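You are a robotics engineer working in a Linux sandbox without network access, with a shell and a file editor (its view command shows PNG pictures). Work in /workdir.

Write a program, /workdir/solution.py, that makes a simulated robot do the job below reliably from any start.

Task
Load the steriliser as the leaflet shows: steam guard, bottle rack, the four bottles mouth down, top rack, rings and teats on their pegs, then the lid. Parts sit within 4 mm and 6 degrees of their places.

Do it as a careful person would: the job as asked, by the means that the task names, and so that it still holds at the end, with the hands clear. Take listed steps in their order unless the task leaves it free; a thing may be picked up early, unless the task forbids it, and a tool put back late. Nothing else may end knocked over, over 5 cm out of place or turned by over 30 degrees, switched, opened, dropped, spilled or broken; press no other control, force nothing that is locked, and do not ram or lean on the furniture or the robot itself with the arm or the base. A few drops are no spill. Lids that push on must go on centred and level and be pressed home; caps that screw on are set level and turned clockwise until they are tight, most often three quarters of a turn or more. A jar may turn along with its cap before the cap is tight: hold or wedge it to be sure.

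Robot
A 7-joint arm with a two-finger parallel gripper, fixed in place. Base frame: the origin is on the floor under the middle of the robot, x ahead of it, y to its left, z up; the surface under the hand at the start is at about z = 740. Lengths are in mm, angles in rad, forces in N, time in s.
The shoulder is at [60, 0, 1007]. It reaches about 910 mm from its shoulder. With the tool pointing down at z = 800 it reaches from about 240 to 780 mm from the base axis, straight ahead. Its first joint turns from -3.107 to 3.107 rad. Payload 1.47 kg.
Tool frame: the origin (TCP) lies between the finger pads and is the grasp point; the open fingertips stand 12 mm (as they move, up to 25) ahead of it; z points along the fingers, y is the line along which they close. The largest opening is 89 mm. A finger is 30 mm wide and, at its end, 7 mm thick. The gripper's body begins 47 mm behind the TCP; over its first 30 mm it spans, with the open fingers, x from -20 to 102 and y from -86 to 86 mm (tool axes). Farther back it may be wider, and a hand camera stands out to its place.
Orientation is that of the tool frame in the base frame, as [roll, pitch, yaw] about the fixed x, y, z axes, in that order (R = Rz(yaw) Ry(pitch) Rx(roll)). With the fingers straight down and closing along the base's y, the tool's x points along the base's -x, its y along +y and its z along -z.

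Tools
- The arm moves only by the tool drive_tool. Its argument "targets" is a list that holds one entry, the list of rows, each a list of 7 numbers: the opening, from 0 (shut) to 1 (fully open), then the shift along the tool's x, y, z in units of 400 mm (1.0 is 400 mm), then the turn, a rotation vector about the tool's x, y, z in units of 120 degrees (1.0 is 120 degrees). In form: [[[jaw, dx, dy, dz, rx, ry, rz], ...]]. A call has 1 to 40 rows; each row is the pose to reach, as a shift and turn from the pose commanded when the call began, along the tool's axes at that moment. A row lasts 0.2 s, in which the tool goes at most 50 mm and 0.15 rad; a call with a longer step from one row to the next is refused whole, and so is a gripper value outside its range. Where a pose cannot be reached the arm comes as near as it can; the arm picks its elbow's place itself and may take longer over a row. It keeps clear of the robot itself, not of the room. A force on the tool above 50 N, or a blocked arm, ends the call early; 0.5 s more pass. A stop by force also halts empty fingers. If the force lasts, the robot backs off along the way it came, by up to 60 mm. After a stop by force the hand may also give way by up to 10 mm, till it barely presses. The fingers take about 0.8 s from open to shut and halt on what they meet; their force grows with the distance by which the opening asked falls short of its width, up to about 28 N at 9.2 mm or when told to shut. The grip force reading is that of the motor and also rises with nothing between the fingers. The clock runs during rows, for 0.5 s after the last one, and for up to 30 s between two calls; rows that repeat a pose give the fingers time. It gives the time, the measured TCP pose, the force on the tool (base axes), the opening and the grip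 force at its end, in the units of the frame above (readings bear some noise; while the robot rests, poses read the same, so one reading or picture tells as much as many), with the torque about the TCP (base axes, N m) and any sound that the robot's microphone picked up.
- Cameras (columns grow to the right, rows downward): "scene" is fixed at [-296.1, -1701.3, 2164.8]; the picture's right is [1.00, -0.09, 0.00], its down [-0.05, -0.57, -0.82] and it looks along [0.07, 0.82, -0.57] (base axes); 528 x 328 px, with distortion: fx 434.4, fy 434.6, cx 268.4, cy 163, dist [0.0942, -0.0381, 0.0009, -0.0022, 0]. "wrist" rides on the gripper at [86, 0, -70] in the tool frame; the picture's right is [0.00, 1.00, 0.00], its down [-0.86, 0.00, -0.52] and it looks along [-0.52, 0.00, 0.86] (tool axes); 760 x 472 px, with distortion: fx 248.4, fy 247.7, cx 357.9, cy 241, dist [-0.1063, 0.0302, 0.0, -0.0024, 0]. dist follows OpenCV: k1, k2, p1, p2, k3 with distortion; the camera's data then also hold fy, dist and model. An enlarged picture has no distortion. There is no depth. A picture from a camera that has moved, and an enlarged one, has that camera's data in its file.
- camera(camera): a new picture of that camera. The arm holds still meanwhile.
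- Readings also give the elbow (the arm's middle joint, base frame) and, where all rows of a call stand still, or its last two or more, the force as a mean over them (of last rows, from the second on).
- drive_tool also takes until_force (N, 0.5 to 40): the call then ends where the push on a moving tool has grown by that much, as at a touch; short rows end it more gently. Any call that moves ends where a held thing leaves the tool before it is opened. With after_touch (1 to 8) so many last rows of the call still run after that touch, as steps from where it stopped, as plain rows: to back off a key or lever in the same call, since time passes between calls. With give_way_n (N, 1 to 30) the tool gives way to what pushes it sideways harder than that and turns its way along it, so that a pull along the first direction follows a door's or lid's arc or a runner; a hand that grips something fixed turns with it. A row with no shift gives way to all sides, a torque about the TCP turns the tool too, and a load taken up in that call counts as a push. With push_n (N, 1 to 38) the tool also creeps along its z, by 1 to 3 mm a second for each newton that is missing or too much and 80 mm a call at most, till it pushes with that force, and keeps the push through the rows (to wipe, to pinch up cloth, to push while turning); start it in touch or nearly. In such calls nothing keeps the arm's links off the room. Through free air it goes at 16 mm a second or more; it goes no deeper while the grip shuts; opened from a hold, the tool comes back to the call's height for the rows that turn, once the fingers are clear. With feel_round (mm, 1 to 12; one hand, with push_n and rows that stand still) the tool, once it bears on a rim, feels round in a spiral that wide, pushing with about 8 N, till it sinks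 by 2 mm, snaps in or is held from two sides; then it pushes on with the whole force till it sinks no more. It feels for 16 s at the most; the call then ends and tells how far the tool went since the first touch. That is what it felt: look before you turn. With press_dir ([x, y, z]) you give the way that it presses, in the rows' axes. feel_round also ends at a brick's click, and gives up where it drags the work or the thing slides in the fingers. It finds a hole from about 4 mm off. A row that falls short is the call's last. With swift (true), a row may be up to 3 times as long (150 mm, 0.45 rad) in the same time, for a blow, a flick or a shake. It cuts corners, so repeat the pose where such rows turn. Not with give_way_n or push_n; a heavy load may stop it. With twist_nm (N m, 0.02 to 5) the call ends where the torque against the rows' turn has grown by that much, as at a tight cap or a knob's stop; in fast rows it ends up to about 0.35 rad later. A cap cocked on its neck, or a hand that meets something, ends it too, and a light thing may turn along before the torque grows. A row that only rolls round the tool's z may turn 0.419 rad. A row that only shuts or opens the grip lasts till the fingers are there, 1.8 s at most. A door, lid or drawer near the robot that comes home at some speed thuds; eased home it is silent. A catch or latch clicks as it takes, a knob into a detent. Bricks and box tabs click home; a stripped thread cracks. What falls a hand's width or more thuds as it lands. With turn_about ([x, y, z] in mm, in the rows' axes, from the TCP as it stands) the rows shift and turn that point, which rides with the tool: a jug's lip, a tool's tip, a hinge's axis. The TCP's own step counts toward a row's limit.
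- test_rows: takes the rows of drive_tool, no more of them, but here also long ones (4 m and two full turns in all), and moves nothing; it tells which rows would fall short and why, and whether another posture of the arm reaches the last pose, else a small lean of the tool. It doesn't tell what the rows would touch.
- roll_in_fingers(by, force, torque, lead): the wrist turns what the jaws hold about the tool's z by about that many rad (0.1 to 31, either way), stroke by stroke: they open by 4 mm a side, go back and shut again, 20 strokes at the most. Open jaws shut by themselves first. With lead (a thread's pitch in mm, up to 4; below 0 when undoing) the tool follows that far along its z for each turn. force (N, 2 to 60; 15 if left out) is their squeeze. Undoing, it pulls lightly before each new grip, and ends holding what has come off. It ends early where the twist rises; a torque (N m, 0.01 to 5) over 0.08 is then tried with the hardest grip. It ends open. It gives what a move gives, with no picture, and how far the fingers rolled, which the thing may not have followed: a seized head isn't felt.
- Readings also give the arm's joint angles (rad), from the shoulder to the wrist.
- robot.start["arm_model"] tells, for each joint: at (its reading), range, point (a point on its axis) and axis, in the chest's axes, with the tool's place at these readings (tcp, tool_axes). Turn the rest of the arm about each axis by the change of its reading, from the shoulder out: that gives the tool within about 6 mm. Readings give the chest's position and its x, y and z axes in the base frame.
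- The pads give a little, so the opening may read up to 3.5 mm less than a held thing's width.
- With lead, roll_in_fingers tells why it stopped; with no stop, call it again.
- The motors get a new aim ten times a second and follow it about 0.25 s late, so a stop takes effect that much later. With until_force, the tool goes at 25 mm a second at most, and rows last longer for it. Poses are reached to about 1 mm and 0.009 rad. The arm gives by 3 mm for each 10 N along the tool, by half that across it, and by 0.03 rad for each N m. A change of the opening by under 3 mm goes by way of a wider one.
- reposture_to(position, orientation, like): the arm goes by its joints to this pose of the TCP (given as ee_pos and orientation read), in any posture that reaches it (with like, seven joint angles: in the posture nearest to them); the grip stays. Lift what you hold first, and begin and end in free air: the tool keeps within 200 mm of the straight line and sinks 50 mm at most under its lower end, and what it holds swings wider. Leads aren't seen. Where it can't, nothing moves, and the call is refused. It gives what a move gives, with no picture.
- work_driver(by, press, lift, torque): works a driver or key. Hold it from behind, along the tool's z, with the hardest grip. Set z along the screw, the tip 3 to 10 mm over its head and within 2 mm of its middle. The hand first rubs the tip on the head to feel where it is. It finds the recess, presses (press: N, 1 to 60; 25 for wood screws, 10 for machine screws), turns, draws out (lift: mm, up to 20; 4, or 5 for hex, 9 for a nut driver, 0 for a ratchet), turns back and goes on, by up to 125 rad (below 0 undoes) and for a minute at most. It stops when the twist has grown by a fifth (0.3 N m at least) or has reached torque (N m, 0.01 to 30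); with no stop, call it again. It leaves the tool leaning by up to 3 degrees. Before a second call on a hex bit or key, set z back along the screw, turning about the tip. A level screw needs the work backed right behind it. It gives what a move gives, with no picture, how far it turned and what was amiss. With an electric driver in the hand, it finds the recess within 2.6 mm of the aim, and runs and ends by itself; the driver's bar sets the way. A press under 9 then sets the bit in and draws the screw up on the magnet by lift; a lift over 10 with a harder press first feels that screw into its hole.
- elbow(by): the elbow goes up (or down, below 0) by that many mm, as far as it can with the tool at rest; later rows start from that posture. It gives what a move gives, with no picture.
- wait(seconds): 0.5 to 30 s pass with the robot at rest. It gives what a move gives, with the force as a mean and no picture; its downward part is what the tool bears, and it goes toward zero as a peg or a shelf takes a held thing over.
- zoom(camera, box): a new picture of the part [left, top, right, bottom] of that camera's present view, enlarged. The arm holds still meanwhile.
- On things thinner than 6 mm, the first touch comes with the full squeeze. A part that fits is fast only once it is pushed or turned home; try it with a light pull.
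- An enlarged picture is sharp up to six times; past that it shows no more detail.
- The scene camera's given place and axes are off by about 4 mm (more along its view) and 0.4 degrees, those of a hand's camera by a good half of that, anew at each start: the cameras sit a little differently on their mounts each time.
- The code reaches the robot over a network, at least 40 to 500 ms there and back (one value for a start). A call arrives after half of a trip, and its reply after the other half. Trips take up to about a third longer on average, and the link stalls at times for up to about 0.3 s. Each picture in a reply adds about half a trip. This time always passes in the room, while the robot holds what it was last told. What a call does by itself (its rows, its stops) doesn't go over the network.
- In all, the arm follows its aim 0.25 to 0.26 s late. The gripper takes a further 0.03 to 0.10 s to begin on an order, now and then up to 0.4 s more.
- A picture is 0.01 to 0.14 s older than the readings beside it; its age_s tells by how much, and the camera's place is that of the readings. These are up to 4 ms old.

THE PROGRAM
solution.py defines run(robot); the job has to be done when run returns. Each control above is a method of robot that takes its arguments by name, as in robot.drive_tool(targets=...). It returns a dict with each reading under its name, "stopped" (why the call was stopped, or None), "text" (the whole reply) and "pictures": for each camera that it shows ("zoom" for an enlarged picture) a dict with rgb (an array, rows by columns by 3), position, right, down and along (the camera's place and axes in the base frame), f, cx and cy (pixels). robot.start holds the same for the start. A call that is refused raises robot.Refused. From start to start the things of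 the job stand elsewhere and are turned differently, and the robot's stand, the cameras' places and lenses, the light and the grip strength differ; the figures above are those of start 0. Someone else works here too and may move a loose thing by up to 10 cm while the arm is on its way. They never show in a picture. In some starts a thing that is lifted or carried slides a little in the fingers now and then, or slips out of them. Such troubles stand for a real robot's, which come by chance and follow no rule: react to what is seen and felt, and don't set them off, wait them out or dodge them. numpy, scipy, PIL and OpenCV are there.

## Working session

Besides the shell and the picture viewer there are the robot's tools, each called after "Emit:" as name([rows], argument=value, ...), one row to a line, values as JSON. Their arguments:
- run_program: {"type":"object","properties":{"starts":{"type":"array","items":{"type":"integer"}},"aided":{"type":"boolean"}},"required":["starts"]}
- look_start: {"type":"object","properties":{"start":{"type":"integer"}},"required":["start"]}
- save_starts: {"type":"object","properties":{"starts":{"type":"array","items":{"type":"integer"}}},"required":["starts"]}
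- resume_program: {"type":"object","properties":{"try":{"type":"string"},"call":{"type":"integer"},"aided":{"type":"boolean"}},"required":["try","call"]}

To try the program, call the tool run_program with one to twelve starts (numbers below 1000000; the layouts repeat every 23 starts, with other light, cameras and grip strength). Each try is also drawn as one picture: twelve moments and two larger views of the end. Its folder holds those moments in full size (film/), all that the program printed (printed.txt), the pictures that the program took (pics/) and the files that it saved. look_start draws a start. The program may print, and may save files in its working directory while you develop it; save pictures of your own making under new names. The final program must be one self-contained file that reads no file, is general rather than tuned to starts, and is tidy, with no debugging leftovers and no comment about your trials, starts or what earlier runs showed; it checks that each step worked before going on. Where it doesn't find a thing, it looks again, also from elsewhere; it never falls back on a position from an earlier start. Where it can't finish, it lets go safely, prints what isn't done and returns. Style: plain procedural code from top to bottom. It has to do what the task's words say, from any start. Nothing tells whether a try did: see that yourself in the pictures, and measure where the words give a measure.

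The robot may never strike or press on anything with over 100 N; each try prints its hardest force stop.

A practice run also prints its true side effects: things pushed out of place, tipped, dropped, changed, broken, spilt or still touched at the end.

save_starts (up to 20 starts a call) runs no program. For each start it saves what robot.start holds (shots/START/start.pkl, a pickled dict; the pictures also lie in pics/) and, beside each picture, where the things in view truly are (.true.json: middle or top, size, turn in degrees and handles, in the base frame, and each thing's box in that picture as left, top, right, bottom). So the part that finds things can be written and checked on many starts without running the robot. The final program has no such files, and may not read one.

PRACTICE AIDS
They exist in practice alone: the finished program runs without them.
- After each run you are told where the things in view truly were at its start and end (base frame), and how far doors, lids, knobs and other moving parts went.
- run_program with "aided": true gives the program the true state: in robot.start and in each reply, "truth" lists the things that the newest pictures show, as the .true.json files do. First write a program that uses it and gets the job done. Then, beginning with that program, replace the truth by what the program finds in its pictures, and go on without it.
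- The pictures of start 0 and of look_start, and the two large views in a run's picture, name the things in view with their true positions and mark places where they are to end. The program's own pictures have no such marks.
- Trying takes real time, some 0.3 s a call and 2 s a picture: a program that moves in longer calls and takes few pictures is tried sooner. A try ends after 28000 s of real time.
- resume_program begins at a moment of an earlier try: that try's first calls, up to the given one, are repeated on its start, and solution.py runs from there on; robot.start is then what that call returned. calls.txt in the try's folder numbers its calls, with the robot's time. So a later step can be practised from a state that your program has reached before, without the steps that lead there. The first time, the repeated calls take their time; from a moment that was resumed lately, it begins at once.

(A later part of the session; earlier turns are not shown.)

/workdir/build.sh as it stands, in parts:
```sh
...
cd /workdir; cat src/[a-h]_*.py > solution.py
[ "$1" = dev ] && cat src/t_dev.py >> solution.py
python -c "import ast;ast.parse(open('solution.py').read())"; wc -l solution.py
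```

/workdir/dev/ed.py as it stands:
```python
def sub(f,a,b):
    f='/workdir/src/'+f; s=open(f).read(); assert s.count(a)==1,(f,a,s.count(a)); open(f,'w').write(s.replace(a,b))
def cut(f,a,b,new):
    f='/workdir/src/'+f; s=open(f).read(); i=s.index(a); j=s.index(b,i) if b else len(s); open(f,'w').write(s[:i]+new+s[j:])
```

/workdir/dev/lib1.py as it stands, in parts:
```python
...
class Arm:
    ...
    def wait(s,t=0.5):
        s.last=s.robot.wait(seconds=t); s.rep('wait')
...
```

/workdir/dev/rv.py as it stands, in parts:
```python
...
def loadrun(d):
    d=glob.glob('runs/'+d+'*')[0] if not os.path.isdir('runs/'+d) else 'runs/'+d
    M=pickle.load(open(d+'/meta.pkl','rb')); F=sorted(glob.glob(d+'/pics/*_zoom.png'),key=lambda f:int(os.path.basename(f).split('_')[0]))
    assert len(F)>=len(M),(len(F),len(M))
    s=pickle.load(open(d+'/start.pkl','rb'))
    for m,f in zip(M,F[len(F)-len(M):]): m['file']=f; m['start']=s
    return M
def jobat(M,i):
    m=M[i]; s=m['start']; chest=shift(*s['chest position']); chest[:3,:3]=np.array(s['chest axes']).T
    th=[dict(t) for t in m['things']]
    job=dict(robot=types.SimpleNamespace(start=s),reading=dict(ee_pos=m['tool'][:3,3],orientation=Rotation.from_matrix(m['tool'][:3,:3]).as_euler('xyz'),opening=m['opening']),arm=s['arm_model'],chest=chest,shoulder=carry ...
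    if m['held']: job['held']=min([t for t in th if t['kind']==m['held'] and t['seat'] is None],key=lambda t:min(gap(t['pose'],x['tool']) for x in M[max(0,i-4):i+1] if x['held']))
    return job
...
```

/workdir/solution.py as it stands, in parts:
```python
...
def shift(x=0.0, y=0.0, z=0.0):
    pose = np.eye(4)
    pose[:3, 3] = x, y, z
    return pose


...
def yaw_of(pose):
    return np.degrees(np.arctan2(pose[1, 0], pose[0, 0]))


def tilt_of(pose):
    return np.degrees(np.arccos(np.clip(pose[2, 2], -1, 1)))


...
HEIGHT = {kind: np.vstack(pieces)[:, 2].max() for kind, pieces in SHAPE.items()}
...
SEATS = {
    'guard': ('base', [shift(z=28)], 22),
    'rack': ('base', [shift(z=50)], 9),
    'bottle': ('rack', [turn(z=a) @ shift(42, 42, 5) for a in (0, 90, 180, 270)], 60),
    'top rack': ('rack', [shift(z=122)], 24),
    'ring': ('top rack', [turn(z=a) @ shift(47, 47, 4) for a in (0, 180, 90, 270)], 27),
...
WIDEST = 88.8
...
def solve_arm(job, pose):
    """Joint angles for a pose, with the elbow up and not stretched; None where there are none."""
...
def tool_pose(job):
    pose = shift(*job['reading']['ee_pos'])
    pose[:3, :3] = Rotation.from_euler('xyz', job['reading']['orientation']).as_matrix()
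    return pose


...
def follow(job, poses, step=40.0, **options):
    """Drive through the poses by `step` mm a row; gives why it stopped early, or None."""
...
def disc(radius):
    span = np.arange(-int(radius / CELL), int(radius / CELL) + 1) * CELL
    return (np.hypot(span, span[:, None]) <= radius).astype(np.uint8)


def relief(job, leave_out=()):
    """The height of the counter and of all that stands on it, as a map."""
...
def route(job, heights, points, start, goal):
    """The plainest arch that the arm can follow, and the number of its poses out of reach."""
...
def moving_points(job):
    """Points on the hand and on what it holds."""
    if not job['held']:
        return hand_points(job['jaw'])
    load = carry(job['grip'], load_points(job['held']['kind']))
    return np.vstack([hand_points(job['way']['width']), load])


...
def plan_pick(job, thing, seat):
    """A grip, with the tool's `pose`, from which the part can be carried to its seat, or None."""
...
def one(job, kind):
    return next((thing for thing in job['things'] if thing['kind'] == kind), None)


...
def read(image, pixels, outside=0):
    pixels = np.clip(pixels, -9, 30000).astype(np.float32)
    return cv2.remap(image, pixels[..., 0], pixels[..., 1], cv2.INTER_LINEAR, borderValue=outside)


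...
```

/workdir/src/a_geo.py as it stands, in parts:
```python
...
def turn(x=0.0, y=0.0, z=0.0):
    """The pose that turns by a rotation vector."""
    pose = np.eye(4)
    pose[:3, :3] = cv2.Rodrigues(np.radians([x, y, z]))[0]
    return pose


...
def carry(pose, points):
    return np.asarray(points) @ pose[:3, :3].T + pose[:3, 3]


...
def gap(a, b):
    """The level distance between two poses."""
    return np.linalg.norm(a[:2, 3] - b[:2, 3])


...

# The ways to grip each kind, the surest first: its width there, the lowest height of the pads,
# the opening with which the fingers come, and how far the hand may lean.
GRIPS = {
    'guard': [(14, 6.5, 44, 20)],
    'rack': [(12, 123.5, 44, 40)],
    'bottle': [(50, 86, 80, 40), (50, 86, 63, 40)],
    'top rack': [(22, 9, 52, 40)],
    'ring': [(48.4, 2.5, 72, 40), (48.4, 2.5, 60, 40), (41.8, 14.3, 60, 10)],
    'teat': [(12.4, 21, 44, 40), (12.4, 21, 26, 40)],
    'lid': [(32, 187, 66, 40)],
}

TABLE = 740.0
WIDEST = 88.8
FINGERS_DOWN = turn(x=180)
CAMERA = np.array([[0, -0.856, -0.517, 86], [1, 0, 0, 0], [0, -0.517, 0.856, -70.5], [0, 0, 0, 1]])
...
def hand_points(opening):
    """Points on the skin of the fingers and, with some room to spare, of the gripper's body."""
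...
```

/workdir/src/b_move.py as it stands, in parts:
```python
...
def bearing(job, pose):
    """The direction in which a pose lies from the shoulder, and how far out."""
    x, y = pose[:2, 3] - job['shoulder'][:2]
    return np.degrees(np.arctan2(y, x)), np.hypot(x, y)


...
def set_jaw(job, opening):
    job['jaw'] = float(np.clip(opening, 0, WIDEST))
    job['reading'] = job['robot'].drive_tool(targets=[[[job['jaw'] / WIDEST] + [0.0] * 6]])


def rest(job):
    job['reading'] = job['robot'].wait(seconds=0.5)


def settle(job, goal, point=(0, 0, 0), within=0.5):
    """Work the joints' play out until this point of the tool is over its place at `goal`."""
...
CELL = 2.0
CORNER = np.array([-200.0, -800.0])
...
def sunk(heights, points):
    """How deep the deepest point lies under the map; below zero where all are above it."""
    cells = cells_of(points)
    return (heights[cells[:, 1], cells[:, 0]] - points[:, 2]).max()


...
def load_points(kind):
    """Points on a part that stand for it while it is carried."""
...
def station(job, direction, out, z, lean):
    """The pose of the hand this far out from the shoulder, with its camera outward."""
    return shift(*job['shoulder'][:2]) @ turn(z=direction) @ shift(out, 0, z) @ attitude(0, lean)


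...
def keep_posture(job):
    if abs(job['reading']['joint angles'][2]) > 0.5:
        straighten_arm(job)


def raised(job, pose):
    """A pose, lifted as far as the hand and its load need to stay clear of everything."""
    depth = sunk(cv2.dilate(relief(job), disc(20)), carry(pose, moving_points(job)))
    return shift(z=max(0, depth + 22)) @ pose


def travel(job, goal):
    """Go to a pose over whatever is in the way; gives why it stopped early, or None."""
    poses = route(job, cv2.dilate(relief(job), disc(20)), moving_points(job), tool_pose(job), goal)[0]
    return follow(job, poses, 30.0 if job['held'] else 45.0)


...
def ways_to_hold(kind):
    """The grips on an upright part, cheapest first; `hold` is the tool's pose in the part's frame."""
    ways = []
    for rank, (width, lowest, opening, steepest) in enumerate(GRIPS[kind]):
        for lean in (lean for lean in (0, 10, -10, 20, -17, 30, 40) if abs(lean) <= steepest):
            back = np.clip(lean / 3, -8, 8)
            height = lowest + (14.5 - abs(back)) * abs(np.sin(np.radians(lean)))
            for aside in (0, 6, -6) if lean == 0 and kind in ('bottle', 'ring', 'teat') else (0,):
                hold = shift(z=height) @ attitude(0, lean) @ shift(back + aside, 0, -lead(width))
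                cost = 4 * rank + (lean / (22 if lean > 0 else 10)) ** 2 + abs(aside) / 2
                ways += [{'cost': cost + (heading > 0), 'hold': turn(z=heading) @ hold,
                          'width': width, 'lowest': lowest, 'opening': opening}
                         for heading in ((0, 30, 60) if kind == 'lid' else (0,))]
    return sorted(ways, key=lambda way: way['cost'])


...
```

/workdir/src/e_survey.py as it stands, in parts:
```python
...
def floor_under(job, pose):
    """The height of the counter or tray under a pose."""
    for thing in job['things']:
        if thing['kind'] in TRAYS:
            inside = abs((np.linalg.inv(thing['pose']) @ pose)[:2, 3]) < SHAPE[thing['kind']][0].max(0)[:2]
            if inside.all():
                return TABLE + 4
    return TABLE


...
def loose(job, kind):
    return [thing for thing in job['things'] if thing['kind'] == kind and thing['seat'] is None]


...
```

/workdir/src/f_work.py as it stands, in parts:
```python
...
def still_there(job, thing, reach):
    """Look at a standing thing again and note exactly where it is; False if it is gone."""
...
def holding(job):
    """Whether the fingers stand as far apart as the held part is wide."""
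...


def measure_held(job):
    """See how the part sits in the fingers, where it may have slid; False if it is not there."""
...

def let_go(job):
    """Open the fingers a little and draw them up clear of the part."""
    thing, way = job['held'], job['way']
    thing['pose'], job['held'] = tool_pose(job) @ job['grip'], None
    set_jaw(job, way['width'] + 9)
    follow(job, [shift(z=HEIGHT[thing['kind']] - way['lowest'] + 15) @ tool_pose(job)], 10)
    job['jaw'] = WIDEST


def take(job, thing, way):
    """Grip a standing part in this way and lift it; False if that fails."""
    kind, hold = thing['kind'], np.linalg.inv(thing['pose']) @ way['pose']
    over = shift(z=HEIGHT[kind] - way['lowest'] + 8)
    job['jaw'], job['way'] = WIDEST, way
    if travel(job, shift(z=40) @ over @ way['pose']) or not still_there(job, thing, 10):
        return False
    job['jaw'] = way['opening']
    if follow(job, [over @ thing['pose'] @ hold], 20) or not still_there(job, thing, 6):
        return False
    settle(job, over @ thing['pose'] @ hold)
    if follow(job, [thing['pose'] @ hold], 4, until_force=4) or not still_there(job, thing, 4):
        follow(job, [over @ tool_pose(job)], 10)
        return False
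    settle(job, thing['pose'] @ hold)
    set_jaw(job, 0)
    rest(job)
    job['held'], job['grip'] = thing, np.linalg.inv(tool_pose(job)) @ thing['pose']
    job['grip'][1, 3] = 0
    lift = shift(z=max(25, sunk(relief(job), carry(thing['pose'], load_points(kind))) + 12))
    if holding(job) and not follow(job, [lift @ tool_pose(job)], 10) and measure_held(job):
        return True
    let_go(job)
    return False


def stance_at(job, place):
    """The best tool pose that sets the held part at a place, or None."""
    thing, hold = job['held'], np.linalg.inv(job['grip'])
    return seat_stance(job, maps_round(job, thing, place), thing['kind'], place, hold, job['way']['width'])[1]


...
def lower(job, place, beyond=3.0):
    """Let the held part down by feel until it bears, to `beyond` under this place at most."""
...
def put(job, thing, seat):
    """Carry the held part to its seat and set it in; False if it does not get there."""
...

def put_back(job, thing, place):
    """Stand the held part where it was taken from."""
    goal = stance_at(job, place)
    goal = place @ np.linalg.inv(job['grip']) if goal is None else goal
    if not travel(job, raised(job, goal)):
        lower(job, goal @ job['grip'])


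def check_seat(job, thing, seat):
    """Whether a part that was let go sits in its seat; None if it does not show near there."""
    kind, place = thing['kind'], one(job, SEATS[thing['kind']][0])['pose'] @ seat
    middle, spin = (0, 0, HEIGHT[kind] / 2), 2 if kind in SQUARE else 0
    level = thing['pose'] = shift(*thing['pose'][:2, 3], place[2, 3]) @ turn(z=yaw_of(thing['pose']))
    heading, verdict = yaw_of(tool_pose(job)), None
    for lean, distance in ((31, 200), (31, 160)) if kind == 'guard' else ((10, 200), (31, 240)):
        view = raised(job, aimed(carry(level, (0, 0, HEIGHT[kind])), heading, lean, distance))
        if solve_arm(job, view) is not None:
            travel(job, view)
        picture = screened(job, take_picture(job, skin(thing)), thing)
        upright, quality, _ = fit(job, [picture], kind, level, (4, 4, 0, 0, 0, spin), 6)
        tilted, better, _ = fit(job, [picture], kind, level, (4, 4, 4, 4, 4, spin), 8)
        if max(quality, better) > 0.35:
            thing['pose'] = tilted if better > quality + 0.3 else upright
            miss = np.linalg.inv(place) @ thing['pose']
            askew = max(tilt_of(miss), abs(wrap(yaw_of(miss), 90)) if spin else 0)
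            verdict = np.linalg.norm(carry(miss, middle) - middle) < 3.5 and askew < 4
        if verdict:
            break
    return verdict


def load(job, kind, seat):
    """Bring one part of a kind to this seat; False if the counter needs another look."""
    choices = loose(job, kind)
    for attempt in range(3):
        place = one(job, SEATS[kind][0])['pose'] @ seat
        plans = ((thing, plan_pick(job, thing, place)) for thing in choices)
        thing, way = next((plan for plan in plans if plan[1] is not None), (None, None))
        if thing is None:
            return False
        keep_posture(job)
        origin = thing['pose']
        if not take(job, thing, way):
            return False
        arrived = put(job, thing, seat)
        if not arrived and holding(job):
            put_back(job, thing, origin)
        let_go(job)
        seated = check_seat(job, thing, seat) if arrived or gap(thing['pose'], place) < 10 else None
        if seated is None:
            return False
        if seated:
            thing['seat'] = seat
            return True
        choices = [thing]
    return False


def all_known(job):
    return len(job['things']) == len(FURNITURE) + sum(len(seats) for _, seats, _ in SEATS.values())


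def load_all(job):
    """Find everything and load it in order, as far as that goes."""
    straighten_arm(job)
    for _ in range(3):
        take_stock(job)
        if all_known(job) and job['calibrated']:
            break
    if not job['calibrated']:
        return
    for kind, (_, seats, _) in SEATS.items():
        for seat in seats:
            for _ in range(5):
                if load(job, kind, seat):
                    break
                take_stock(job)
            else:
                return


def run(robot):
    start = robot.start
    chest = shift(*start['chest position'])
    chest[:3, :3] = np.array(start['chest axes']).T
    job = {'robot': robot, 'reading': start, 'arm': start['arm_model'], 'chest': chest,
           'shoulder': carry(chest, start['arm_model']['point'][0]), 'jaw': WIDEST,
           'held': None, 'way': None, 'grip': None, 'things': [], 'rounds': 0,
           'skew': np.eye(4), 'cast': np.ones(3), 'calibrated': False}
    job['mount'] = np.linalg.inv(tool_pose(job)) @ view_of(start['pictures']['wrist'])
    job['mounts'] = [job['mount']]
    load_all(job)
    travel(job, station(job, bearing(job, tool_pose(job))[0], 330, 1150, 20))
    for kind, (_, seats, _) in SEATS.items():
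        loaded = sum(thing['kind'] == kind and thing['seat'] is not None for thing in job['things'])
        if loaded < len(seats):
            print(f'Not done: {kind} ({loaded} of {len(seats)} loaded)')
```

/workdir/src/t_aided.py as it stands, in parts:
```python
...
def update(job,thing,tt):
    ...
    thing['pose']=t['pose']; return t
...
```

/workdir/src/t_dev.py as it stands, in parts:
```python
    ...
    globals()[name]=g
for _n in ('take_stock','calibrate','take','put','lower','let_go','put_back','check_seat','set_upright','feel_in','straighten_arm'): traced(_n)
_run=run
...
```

```bash
cd /workdir && export OMP_NUM_THREADS=1; python - <<'E'
import sys; sys.path.insert(0,'dev')
from rv import *
M=loadrun('016_start65'); job=jobat(M,14); job['reading']=jobat(M,13)['reading']; job['jaw']=WIDEST
g=one(job,'guard'); w=plan_pick(job,g,one(job,'base')['pose']@SEATS['guard'][1][0])
goal=shift(z=40+HEIGHT['guard']-6.5+8)@w['pose']
poses=route(job,cv2.dilate(relief(job),disc(20)),moving_points(job),tool_pose(job),goal)[0]
for p in poses[::2]: print(p[:3,3].round(),round(yaw_of(p)),round(180-tilt_of(p)),np.round(solve_arm(job,p),2) if solve_arm(job,p) is not None else None)
s=''.join(open('src/'+f).read() for f in sorted(os.listdir('src')) if f[0] in 'abcdefg')
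s+='''
def run(robot):
    job={'robot':robot,'reading':robot.wait(seconds=0.5),'jaw':WIDEST}
    P=np.array(%r)
    for p in P:
        stop=follow(job,[p],45); r=job['reading']
        print(round(r['time_s']),np.round(r['ee_pos']),np.round(r['joint angles'],2),r['elbow'],r['wrist_force'],(stop or '')[:40])
        if stop: break
'''%(np.round(poses[:14],5).tolist(),)
open('solution.py','w').write(s)
E
```

```text
[281. 293. 980.] 53 45 [ 0.92 -0.84  0.    3.04 -0.02  0.15  0.02]
[290. 320. 973.] 52 41 [ 0.94 -0.66  0.    2.92 -0.12  0.16  0.13]
[297. 348. 961.] 52 37 [ 0.96 -0.49  0.    2.81 -0.19  0.18  0.23]
[303. 376. 948.] 52 33 [ 0.99 -0.34  0.    2.69 -0.23  0.22  0.3 ]
[308. 405. 936.] 51 29 [ 1.02 -0.2   0.    2.56 -0.23  0.28  0.33]
[311. 434. 923.] 51 25 [ 1.05 -0.07  0.    2.42 -0.21  0.36  0.35]
[314. 464. 922.] 50 21 [ 1.08  0.04  0.    2.27 -0.17  0.47  0.34]
[315. 494. 922.] 50 18 [ 1.11  0.15  0.    2.1  -0.13  0.6   0.34]
[314. 524. 922.] 49 14 [ 1.14  0.26  0.    1.91 -0.1   0.74  0.34]
[312. 555. 922.] 49 10 [ 1.16  0.39  0.    1.71 -0.07  0.88  0.34]
[309. 585. 922.] 49 6 [ 1.18  0.53  0.    1.47 -0.04  1.04  0.35]
[305. 616. 922.] 48 2 [ 1.2   0.7   0.    1.18 -0.01  1.23  0.36]
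[302. 632. 836.] 48 0 [1.21 0.87 0.   1.14 0.   1.14 0.37]
```

Emit:
resume_program(try="016_start65", call=50)

```text
start 65: the program ran to its end; ended at 111 s after 15 calls; force stops 0; side effects: none; picture: runs/017_start65/film.png
truly, at the start (base frame, mm): steriliser base middle [332.0, 360.0, 769.0], turned 65.0 degrees; steam guard middle [302.0, 631.0, 753.0], turned 33.0 degrees; bottle rack middle [128.0, 463.0, 817.0], turned -45.0 degrees; top rack middle [4.0, 588.0, 761.0], turned -45.0 degrees; steriliser lid middle [144.0, 709.0, 848.0], turned -45.0 degrees; washed bottle middle [214.0, 233.0, 796.0], turned 170.0 degrees; washed ring middle [433.0, 498.0, 750.0], turned -106.0 degrees; washed teat middle [444.0, 257.0, 762.0], turned -22.0 degrees; washed bottle middle [410.0, 70.0, 796.0], turned -108.0 degrees; washed ring middle [455.0, 8.0, 750.0], turned 34.0 degrees; washed teat middle [629.0, 311.0, 758.0], turned -15.0 degrees; washed bottle middle [560.0, 388.0, 796.0], turned 109.0 degrees; washed ring middle [681.0, -7.0, 750.0], turned -75.0 degrees; washed bottle middle [512.0, 86.0, 800.0], turned 120.0 degrees; washed ring middle [455.0, 150.0, 754.0], turned -8.0 degrees; washed teat middle [484.0, 224.0, 762.0], turned -40.0 degrees
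truly, at the end (base frame, mm): steriliser base middle [332.0, 360.0, 769.0], turned 65.0 degrees; steam guard middle [302.0, 631.0, 753.0], turned 33.0 degrees; bottle rack middle [128.0, 463.0, 817.0], turned -45.0 degrees; top rack middle [4.0, 588.0, 761.0], turned -45.0 degrees; steriliser lid middle [144.0, 709.0, 848.0], turned -45.0 degrees; washed bottle middle [214.0, 233.0, 796.0], turned 170.0 degrees; washed ring middle [433.0, 498.0, 750.0], turned -106.0 degrees; washed teat middle [444.0, 257.0, 762.0], turned -22.0 degrees; washed bottle middle [410.0, 70.0, 796.0], turned -108.0 degrees; washed ring middle [455.0, 8.0, 750.0], turned 34.0 degrees; washed teat middle [629.0, 311.0, 758.0], turned -15.0 degrees; washed bottle middle [560.0, 388.0, 796.0], turned 109.0 degrees; washed ring middle [681.0, -7.0, 750.0], turned -75.0 degrees; washed bottle middle [512.0, 86.0, 800.0], turned 120.0 degrees; washed ring middle [455.0, 150.0, 754.0], turned -8.0 degrees; washed teat middle [484.0, 224.0, 762.0], turned -40.0 degrees
98 [282. 293. 980.] [ 0.91 -0.83  0.02  3.04  0.03  0.15 -0.02] [-53.7, -141.3, 1243.1] [0.7, -0.5, -0.7] 
98 [285. 306. 979.] [ 0.9  -0.76  0.06  2.98  0.04  0.17  0.01] [-42.3, -125.4, 1257.7] [-0.1, 0.1, 0.4] 
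100 [290. 319. 974.] [ 0.9  -0.66  0.07  2.93  0.04  0.15  0.02] [-29.3, -108.0, 1270.5] [-0.8, -0.9, 0.6] 
100 [293. 334. 968.] [ 0.88 -0.57  0.1   2.87  0.03  0.17  0.05] [-15.5, -85.1, 1282.0] [-0.3, 0.2, 0.0] 
102 [297. 348. 960.] [ 0.85 -0.49  0.15  2.81  0.02  0.17  0.08] [-5.5, -62.6, 1287.2] [0.9, 0.2, -0.3] 
102 [301. 361. 954.] [ 0.84 -0.42  0.17  2.75  0.02  0.19  0.1 ] [6.7, -47.3, 1295.7] [0.1, -0.5, 0.4] 
104 [303. 377. 949.] [ 0.81 -0.34  0.21  2.69 -0.    0.22  0.13] [16.9, -29.1, 1301.6] [0.3, 1.0, 0.0] 
104 [306. 390. 942.] [ 0.78 -0.28  0.24  2.63 -0.03  0.24  0.17] [25.9, -12.2, 1301.2] [0.2, 0.3, -0.2] 
106 [308. 404. 936.] [ 0.74 -0.21  0.29  2.56 -0.08  0.28  0.22] [40.4, 1.8, 1303.0] [-0.2, 0.9, -0.2] 
106 [309. 419. 930.] [ 0.74 -0.14  0.31  2.5  -0.1   0.31  0.24] [55.6, 15.3, 1304.5] [-0.5, 0.4, 0.6] 
108 [312. 434. 923.] [ 0.72 -0.07  0.33  2.42 -0.16  0.36  0.32] [70.9, 31.5, 1302.1] [1.2, -0.4, 0.1] 
108 [313. 449. 922.] [ 0.72 -0.02  0.34  2.35 -0.17  0.4   0.33] [80.3, 42.2, 1301.8] [0.7, 0.3, -0.1] 
109 [315. 464. 920.] [ 0.73  0.05  0.35  2.26 -0.2   0.48  0.37] [94.2, 54.6, 1298.4] [-0.5, -0.2, -1.0] 
110 [314. 479. 922.] [ 0.74  0.1   0.36  2.18 -0.22  0.55  0.38] [102.2, 66.4, 1294.1] [0.1, -0.6, 1.3]
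```

```bash
cd /workdir && python - <<'E'
import sys; sys.path.insert(0,'dev')
from rv import *
M=loadrun('016_start65'); job=jobat(M,14); job['reading']=jobat(M,13)['reading']; job['jaw']=WIDEST
g=one(job,'guard'); w=plan_pick(job,g,one(job,'base')['pose']@SEATS['guard'][1][0])
goal=shift(z=40+HEIGHT['guard']-6.5+8)@w['pose']
poses=route(job,cv2.dilate(relief(job),disc(20)),moving_points(job),tool_pose(job),goal)[0]
s=''.join(open('src/'+f).read() for f in sorted(os.listdir('src')) if f[0] in 'abcdefg')
s+='''
def run(robot):
    job={'robot':robot,'reading':robot.start,'jaw':WIDEST}
    follow(job,np.array(%r),45); print(job['reading']['text'])
'''%(np.round(poses,5).tolist(),)
open('solution.py','w').write(s)
E
```

```text
(no output)
```

Emit:
resume_program(try="016_start65", call=50)

```text
start 65: the program ran to its end; ended at 98 s after 1 calls; force stops 0; side effects: none; picture: runs/018_start65/film.png
truly, at the start (base frame, mm): steriliser base middle [332.0, 360.0, 769.0], turned 65.0 degrees; steam guard middle [302.0, 631.0, 753.0], turned 33.0 degrees; bottle rack middle [128.0, 463.0, 817.0], turned -45.0 degrees; top rack middle [4.0, 588.0, 761.0], turned -45.0 degrees; steriliser lid middle [144.0, 709.0, 848.0], turned -45.0 degrees; washed bottle middle [214.0, 233.0, 796.0], turned 170.0 degrees; washed ring middle [433.0, 498.0, 750.0], turned -106.0 degrees; washed teat middle [444.0, 257.0, 762.0], turned -22.0 degrees; washed bottle middle [410.0, 70.0, 796.0], turned -108.0 degrees; washed ring middle [455.0, 8.0, 750.0], turned 34.0 degrees; washed teat middle [629.0, 311.0, 758.0], turned -15.0 degrees; washed bottle middle [560.0, 388.0, 796.0], turned 109.0 degrees; washed ring middle [681.0, -7.0, 750.0],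 turned -75.0 degrees; washed bottle middle [512.0, 86.0, 800.0], turned 120.0 degrees; washed ring middle [455.0, 150.0, 754.0], turned -8.0 degrees; washed teat middle [484.0, 224.0, 762.0], turned -40.0 degrees
truly, at the end (base frame, mm): steriliser base middle [332.0, 360.0, 769.0], turned 65.0 degrees; steam guard middle [302.0, 631.0, 753.0], turned 33.0 degrees; bottle rack middle [128.0, 463.0, 817.0], turned -45.0 degrees; top rack middle [4.0, 588.0, 761.0], turned -45.0 degrees; steriliser lid middle [139.0, 713.0, 848.0], turned -44.0 degrees; washed bottle middle [214.0, 233.0, 796.0], turned 170.0 degrees; washed ring middle [433.0, 498.0, 750.0], turned -106.0 degrees; washed teat middle [444.0, 257.0, 762.0], turned -22.0 degrees; washed bottle middle [410.0, 70.0, 796.0], turned -108.0 degrees; washed ring middle [455.0, 8.0, 750.0], turned 34.0 degrees; washed teat middle [629.0, 311.0, 758.0], turned -15.0 degrees; washed bottle middle [560.0, 388.0, 796.0], turned 109.0 degrees; washed ring middle [681.0, -7.0, 750.0], turned -75.0 degrees; washed bottle middle [512.0, 86.0, 800.0], turned 120.0 degrees; washed ring middle [455.0, 150.0, 754.0], turned -8.0 degrees; washed teat middle [484.0, 224.0, 762.0], turned -40.0 degrees
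time_s: 98.1
ee_pos: [302.4, 634.2, 840.0]
orientation: [-3.136, -0.007, 0.836]
wrist_force: [0.2, 0.6, 1.3]
moment: [-0.02, 0.02, 0.04]
opening: 88.8
gripper_force: 0.1
joint angles: [0.995, 0.897, 0.358, 1.124, -0.3, 1.162, 0.51]
elbow: [186.5, 227.5, 1152.0]
joints allow a turn about the tool's z of: [2.793, -3.84]
chest position: [0.0, -0.3, 1007.0]
chest axes: [[1.0, 0.0001, 0.0001], [-0.0001, 1.0, 0.0001], [-0.0001, -0.0001, 1.0]]
```

```bash
cd /workdir/dev && python - <<'E'
from ed import *
cut('a_geo.py',"# The ways to grip each kind","TABLE = 740",'''# The ways to grip each kind, the surest first: its width there, the lowest height of the pads,
# the opening with which the fingers come, how far the hand may lean, and what the grip costs.
# A grip that costs LAST_RESORT is too shallow for more than lifting a part out of a tight spot.
LAST_RESORT = 100
GRIPS = {
    'guard': [(14, 6.5, 44, 20, 0)],
    'rack': [(12, 123.5, 44, 40, 0)],
    'bottle': [(50, 86, 80, 40, 0), (50, 86, 63, 40, 4)],
    'top rack': [(22, 9, 52, 40, 0)],
    'ring': [(48.4, 2.5, 72, 40, 0), (48.4, 2.5, 60, 40, 4), (41.8, 14, 60, 10, LAST_RESORT)],
    'teat': [(12.4, 21, 44, 40, 0), (12.4, 21, 26, 40, 4)],
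    'lid': [(32, 187, 66, 40, 0)],
}

''')
sub('b_move.py',"for rank, (width, lowest, opening, steepest) in enumerate(GRIPS[kind]):","for width, lowest, opening, steepest, price in GRIPS[kind]:")
sub('b_move.py',"cost = 4 * rank + ","cost = price + ")
sub('b_move.py','''def travel(job, goal):''','''def rise_to_open(job, pose):
    """How far the hand has to rise from a pose until its fingers have room to open fully."""
    return max(0, sunk(cv2.dilate(relief(job), disc(10)), carry(pose, hand_points(WIDEST))))


def withdraw(job, height=0.0):
    """Lift the empty hand by at least this height, to where it can open in its next move."""
    height = max(height, rise_to_open(job, tool_pose(job)))
    if height > 0:
        follow(job, [shift(z=height) @ tool_pose(job)], 10)
    job['jaw'] = WIDEST


def free_place(job, near):
    """An open place on a tray, as close to a pose as there is one."""
    floor = (abs(relief(job) - TRAY_FLOOR) < 1).astype(np.uint8)
    room = CELL * cv2.distanceTransform(floor, cv2.DIST_L2, 5)
    spots = np.argwhere(room >= min(55, room.max()))[:, ::-1] * CELL + CORNER
    spot = spots[np.argmin(np.linalg.norm(spots - near[:2, 3], axis=1))]
    return shift(*spot, TRAY_FLOOR) @ turn(z=yaw_of(near))


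def travel(job, goal):''')
sub('a_geo.py',"TABLE = 740.0\n","TABLE = 740.0\nTRAY_FLOOR = TABLE + 4\n")
sub('e_survey.py',"return TABLE + 4","return TRAY_FLOOR")
sub('e_survey.py',"""    job['jaw'] = WIDEST
    keep_posture(job)
    travel(job, station""","""    keep_posture(job)
    travel(job, station""")
cut('f_work.py','def let_go','def stance_at','''def let_go(job):
    """Open the fingers a little and draw them up clear of the part."""
    thing, way = job['held'], job['way']
    thing['pose'], job['held'] = tool_pose(job) @ job['grip'], None
    set_jaw(job, way['width'] + 9)
    withdraw(job, HEIGHT[thing['kind']] - way['lowest'] + 15)


def reach_round(job, thing, way):
    """Bring the open fingers down round a standing part, looking at it again at each stage."""
    hold = np.linalg.inv(thing['pose']) @ way['pose']
    over = shift(z=HEIGHT[thing['kind']] - way['lowest'] + 8)
    hover = shift(z=40) @ over @ way['pose']
    job['jaw'] = way['opening'] if rise_to_open(job, hover) else WIDEST
    if travel(job, hover) or not still_there(job, thing, 10):
        return False
    job['jaw'] = way['opening']
    if follow(job, [over @ thing['pose'] @ hold], 20) or not still_there(job, thing, 6):
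        return False
    settle(job, over @ thing['pose'] @ hold)
    if follow(job, [thing['pose'] @ hold], 4, until_force=4) or not still_there(job, thing, 4):
        return False
    settle(job, thing['pose'] @ hold)
    return True


def take(job, thing, way):
    """Grip a standing part in this way and lift it; False if that fails."""
    if not reach_round(job, thing, way):
        withdraw(job, HEIGHT[thing['kind']] - way['lowest'] + 15)
        return False
    set_jaw(job, 0)
    rest(job)
    job.update(held=thing, way=way, origin=thing['pose'],
               grip=np.linalg.inv(tool_pose(job)) @ thing['pose'])
    job['grip'][1, 3] = 0
    depth = sunk(relief(job), carry(thing['pose'], load_points(thing['kind'])))
    lifted = shift(z=max(25, depth + 12)) @ tool_pose(job)
    if holding(job) and not follow(job, [lifted], 10) and measure_held(job):
        return True
    stand_at(job, job['origin'])
    return False


''')
cut('f_work.py','def put_back','def check_seat','''def stand_at(job, place):
    """Stand the part at a place and let go of it; if it has slipped out, just open the hand."""
    if holding(job):
        goal = stance_at(job, place)
        goal = place @ np.linalg.inv(job['grip']) if goal is None else goal
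        if not travel(job, raised(job, goal)):
            lower(job, goal @ job['grip'])
    let_go(job)


''')
cut('f_work.py','def load(','def all_known','''def choose_pick(job, things, place):
    """One of these parts and the way to take it to a place, a sure grip first; else two Nones."""
    choice = None, None
    for thing in things:
        way = plan_pick(job, thing, place)
        if way and way['cost'] < LAST_RESORT:
            return thing, way
        if way:
            choice = thing, way
    return choice


def load(job, kind, seat):
    """Bring one part of a kind to this seat; False if the counter needs another look."""
    things = loose(job, kind)
    for _ in range(3):
        place = one(job, SEATS[kind][0])['pose'] @ seat
        thing, way = choose_pick(job, things, place)
        keep_posture(job)
        if thing is None or not take(job, thing, way):
            return False
        things = [thing]
        if way['cost'] >= LAST_RESORT:
            stand_at(job, free_place(job, job['origin']))
            continue
        if put(job, thing, seat):
            let_go(job)
        else:
            stand_at(job, job['origin'])
        seated = check_seat(job, thing, seat) if gap(thing['pose'], place) < 20 else None
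        if seated:
            thing['seat'] = seat
        if seated is not False:
            return bool(seated)
    return False


''')
cut('f_work.py',"    load_all(job)\n    travel(","    for kind, (_, seats, _) in SEATS.items():\n        loaded",'''    try:
        load_all(job)
    except robot.Refused as refusal:
        print('The robot refused a move:', refusal)
        if job['held']:
            stand_at(job, job['origin'])
        withdraw(job)
    travel(job, station(job, bearing(job, tool_pose(job))[0], 380, 1150, 20))
''')
sub('f_work.py',"'held': None, 'way': None, 'grip': None,","'held': None, 'way': None, 'grip': None, 'origin': None,")
sub('t_dev.py',"'put_back'","'stand_at'")
E
cd .. && ./build.sh dev; export OMP_NUM_THREADS=1; python - <<'E'
import sys; sys.path.insert(0,'dev')
from rv import *
for r in ('013_start10','013_start16'):
    M=loadrun(r); job=jobat(M,len(M)-1); th=loose(job,'ring')[0]; job['held']=th
    print(th['pose'][:3,3],free_place(job,th['pose'])[:3,3])
M=loadrun('016_start35'); job=jobat(M,84)
for th in loose(job,'ring'):
    w=plan_pick(job,th,one(job,'top rack')['pose']@SEATS['ring'][1][3]); print(th['pose'][:3,3],w['cost'],w['width'],w['opening'],yaw_of(w['pose']))
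E
```

```text
1281 solution.py
[732.24  93.67 744.  ] [692. 102. 744.]
[ 599.35 -141.71  744.  ] [ 514. -122.  744.]
[706.89 -73.07 740.  ] 3.305785123966942 48.4 72 29.999999999999996
```

```bash
cd /workdir; cat build.sh; wc -l src/*.py solution.py; ls runs | tail
```

```text
#!/bin/bash
# build.sh [dev]
cd /workdir; cat src/[a-h]_*.py > solution.py
[ "$1" = dev ] && cat src/t_dev.py >> solution.py
python -c "import ast;ast.parse(open('solution.py').read())"; wc -l solution.py
   186 src/a_geo.py
   317 src/b_move.py
   201 src/c_see.py
    59 src/d_find.py
   184 src/e_survey.py
   282 src/f_work.py
   100 src/t_aided.py
    52 src/t_dev.py
    25 src/t_survey.py
  1281 solution.py
  2687 total
016_start56
016_start60
016_start61
016_start62
016_start63
016_start64
016_start65
016_start66
017_start65
018_start65
```

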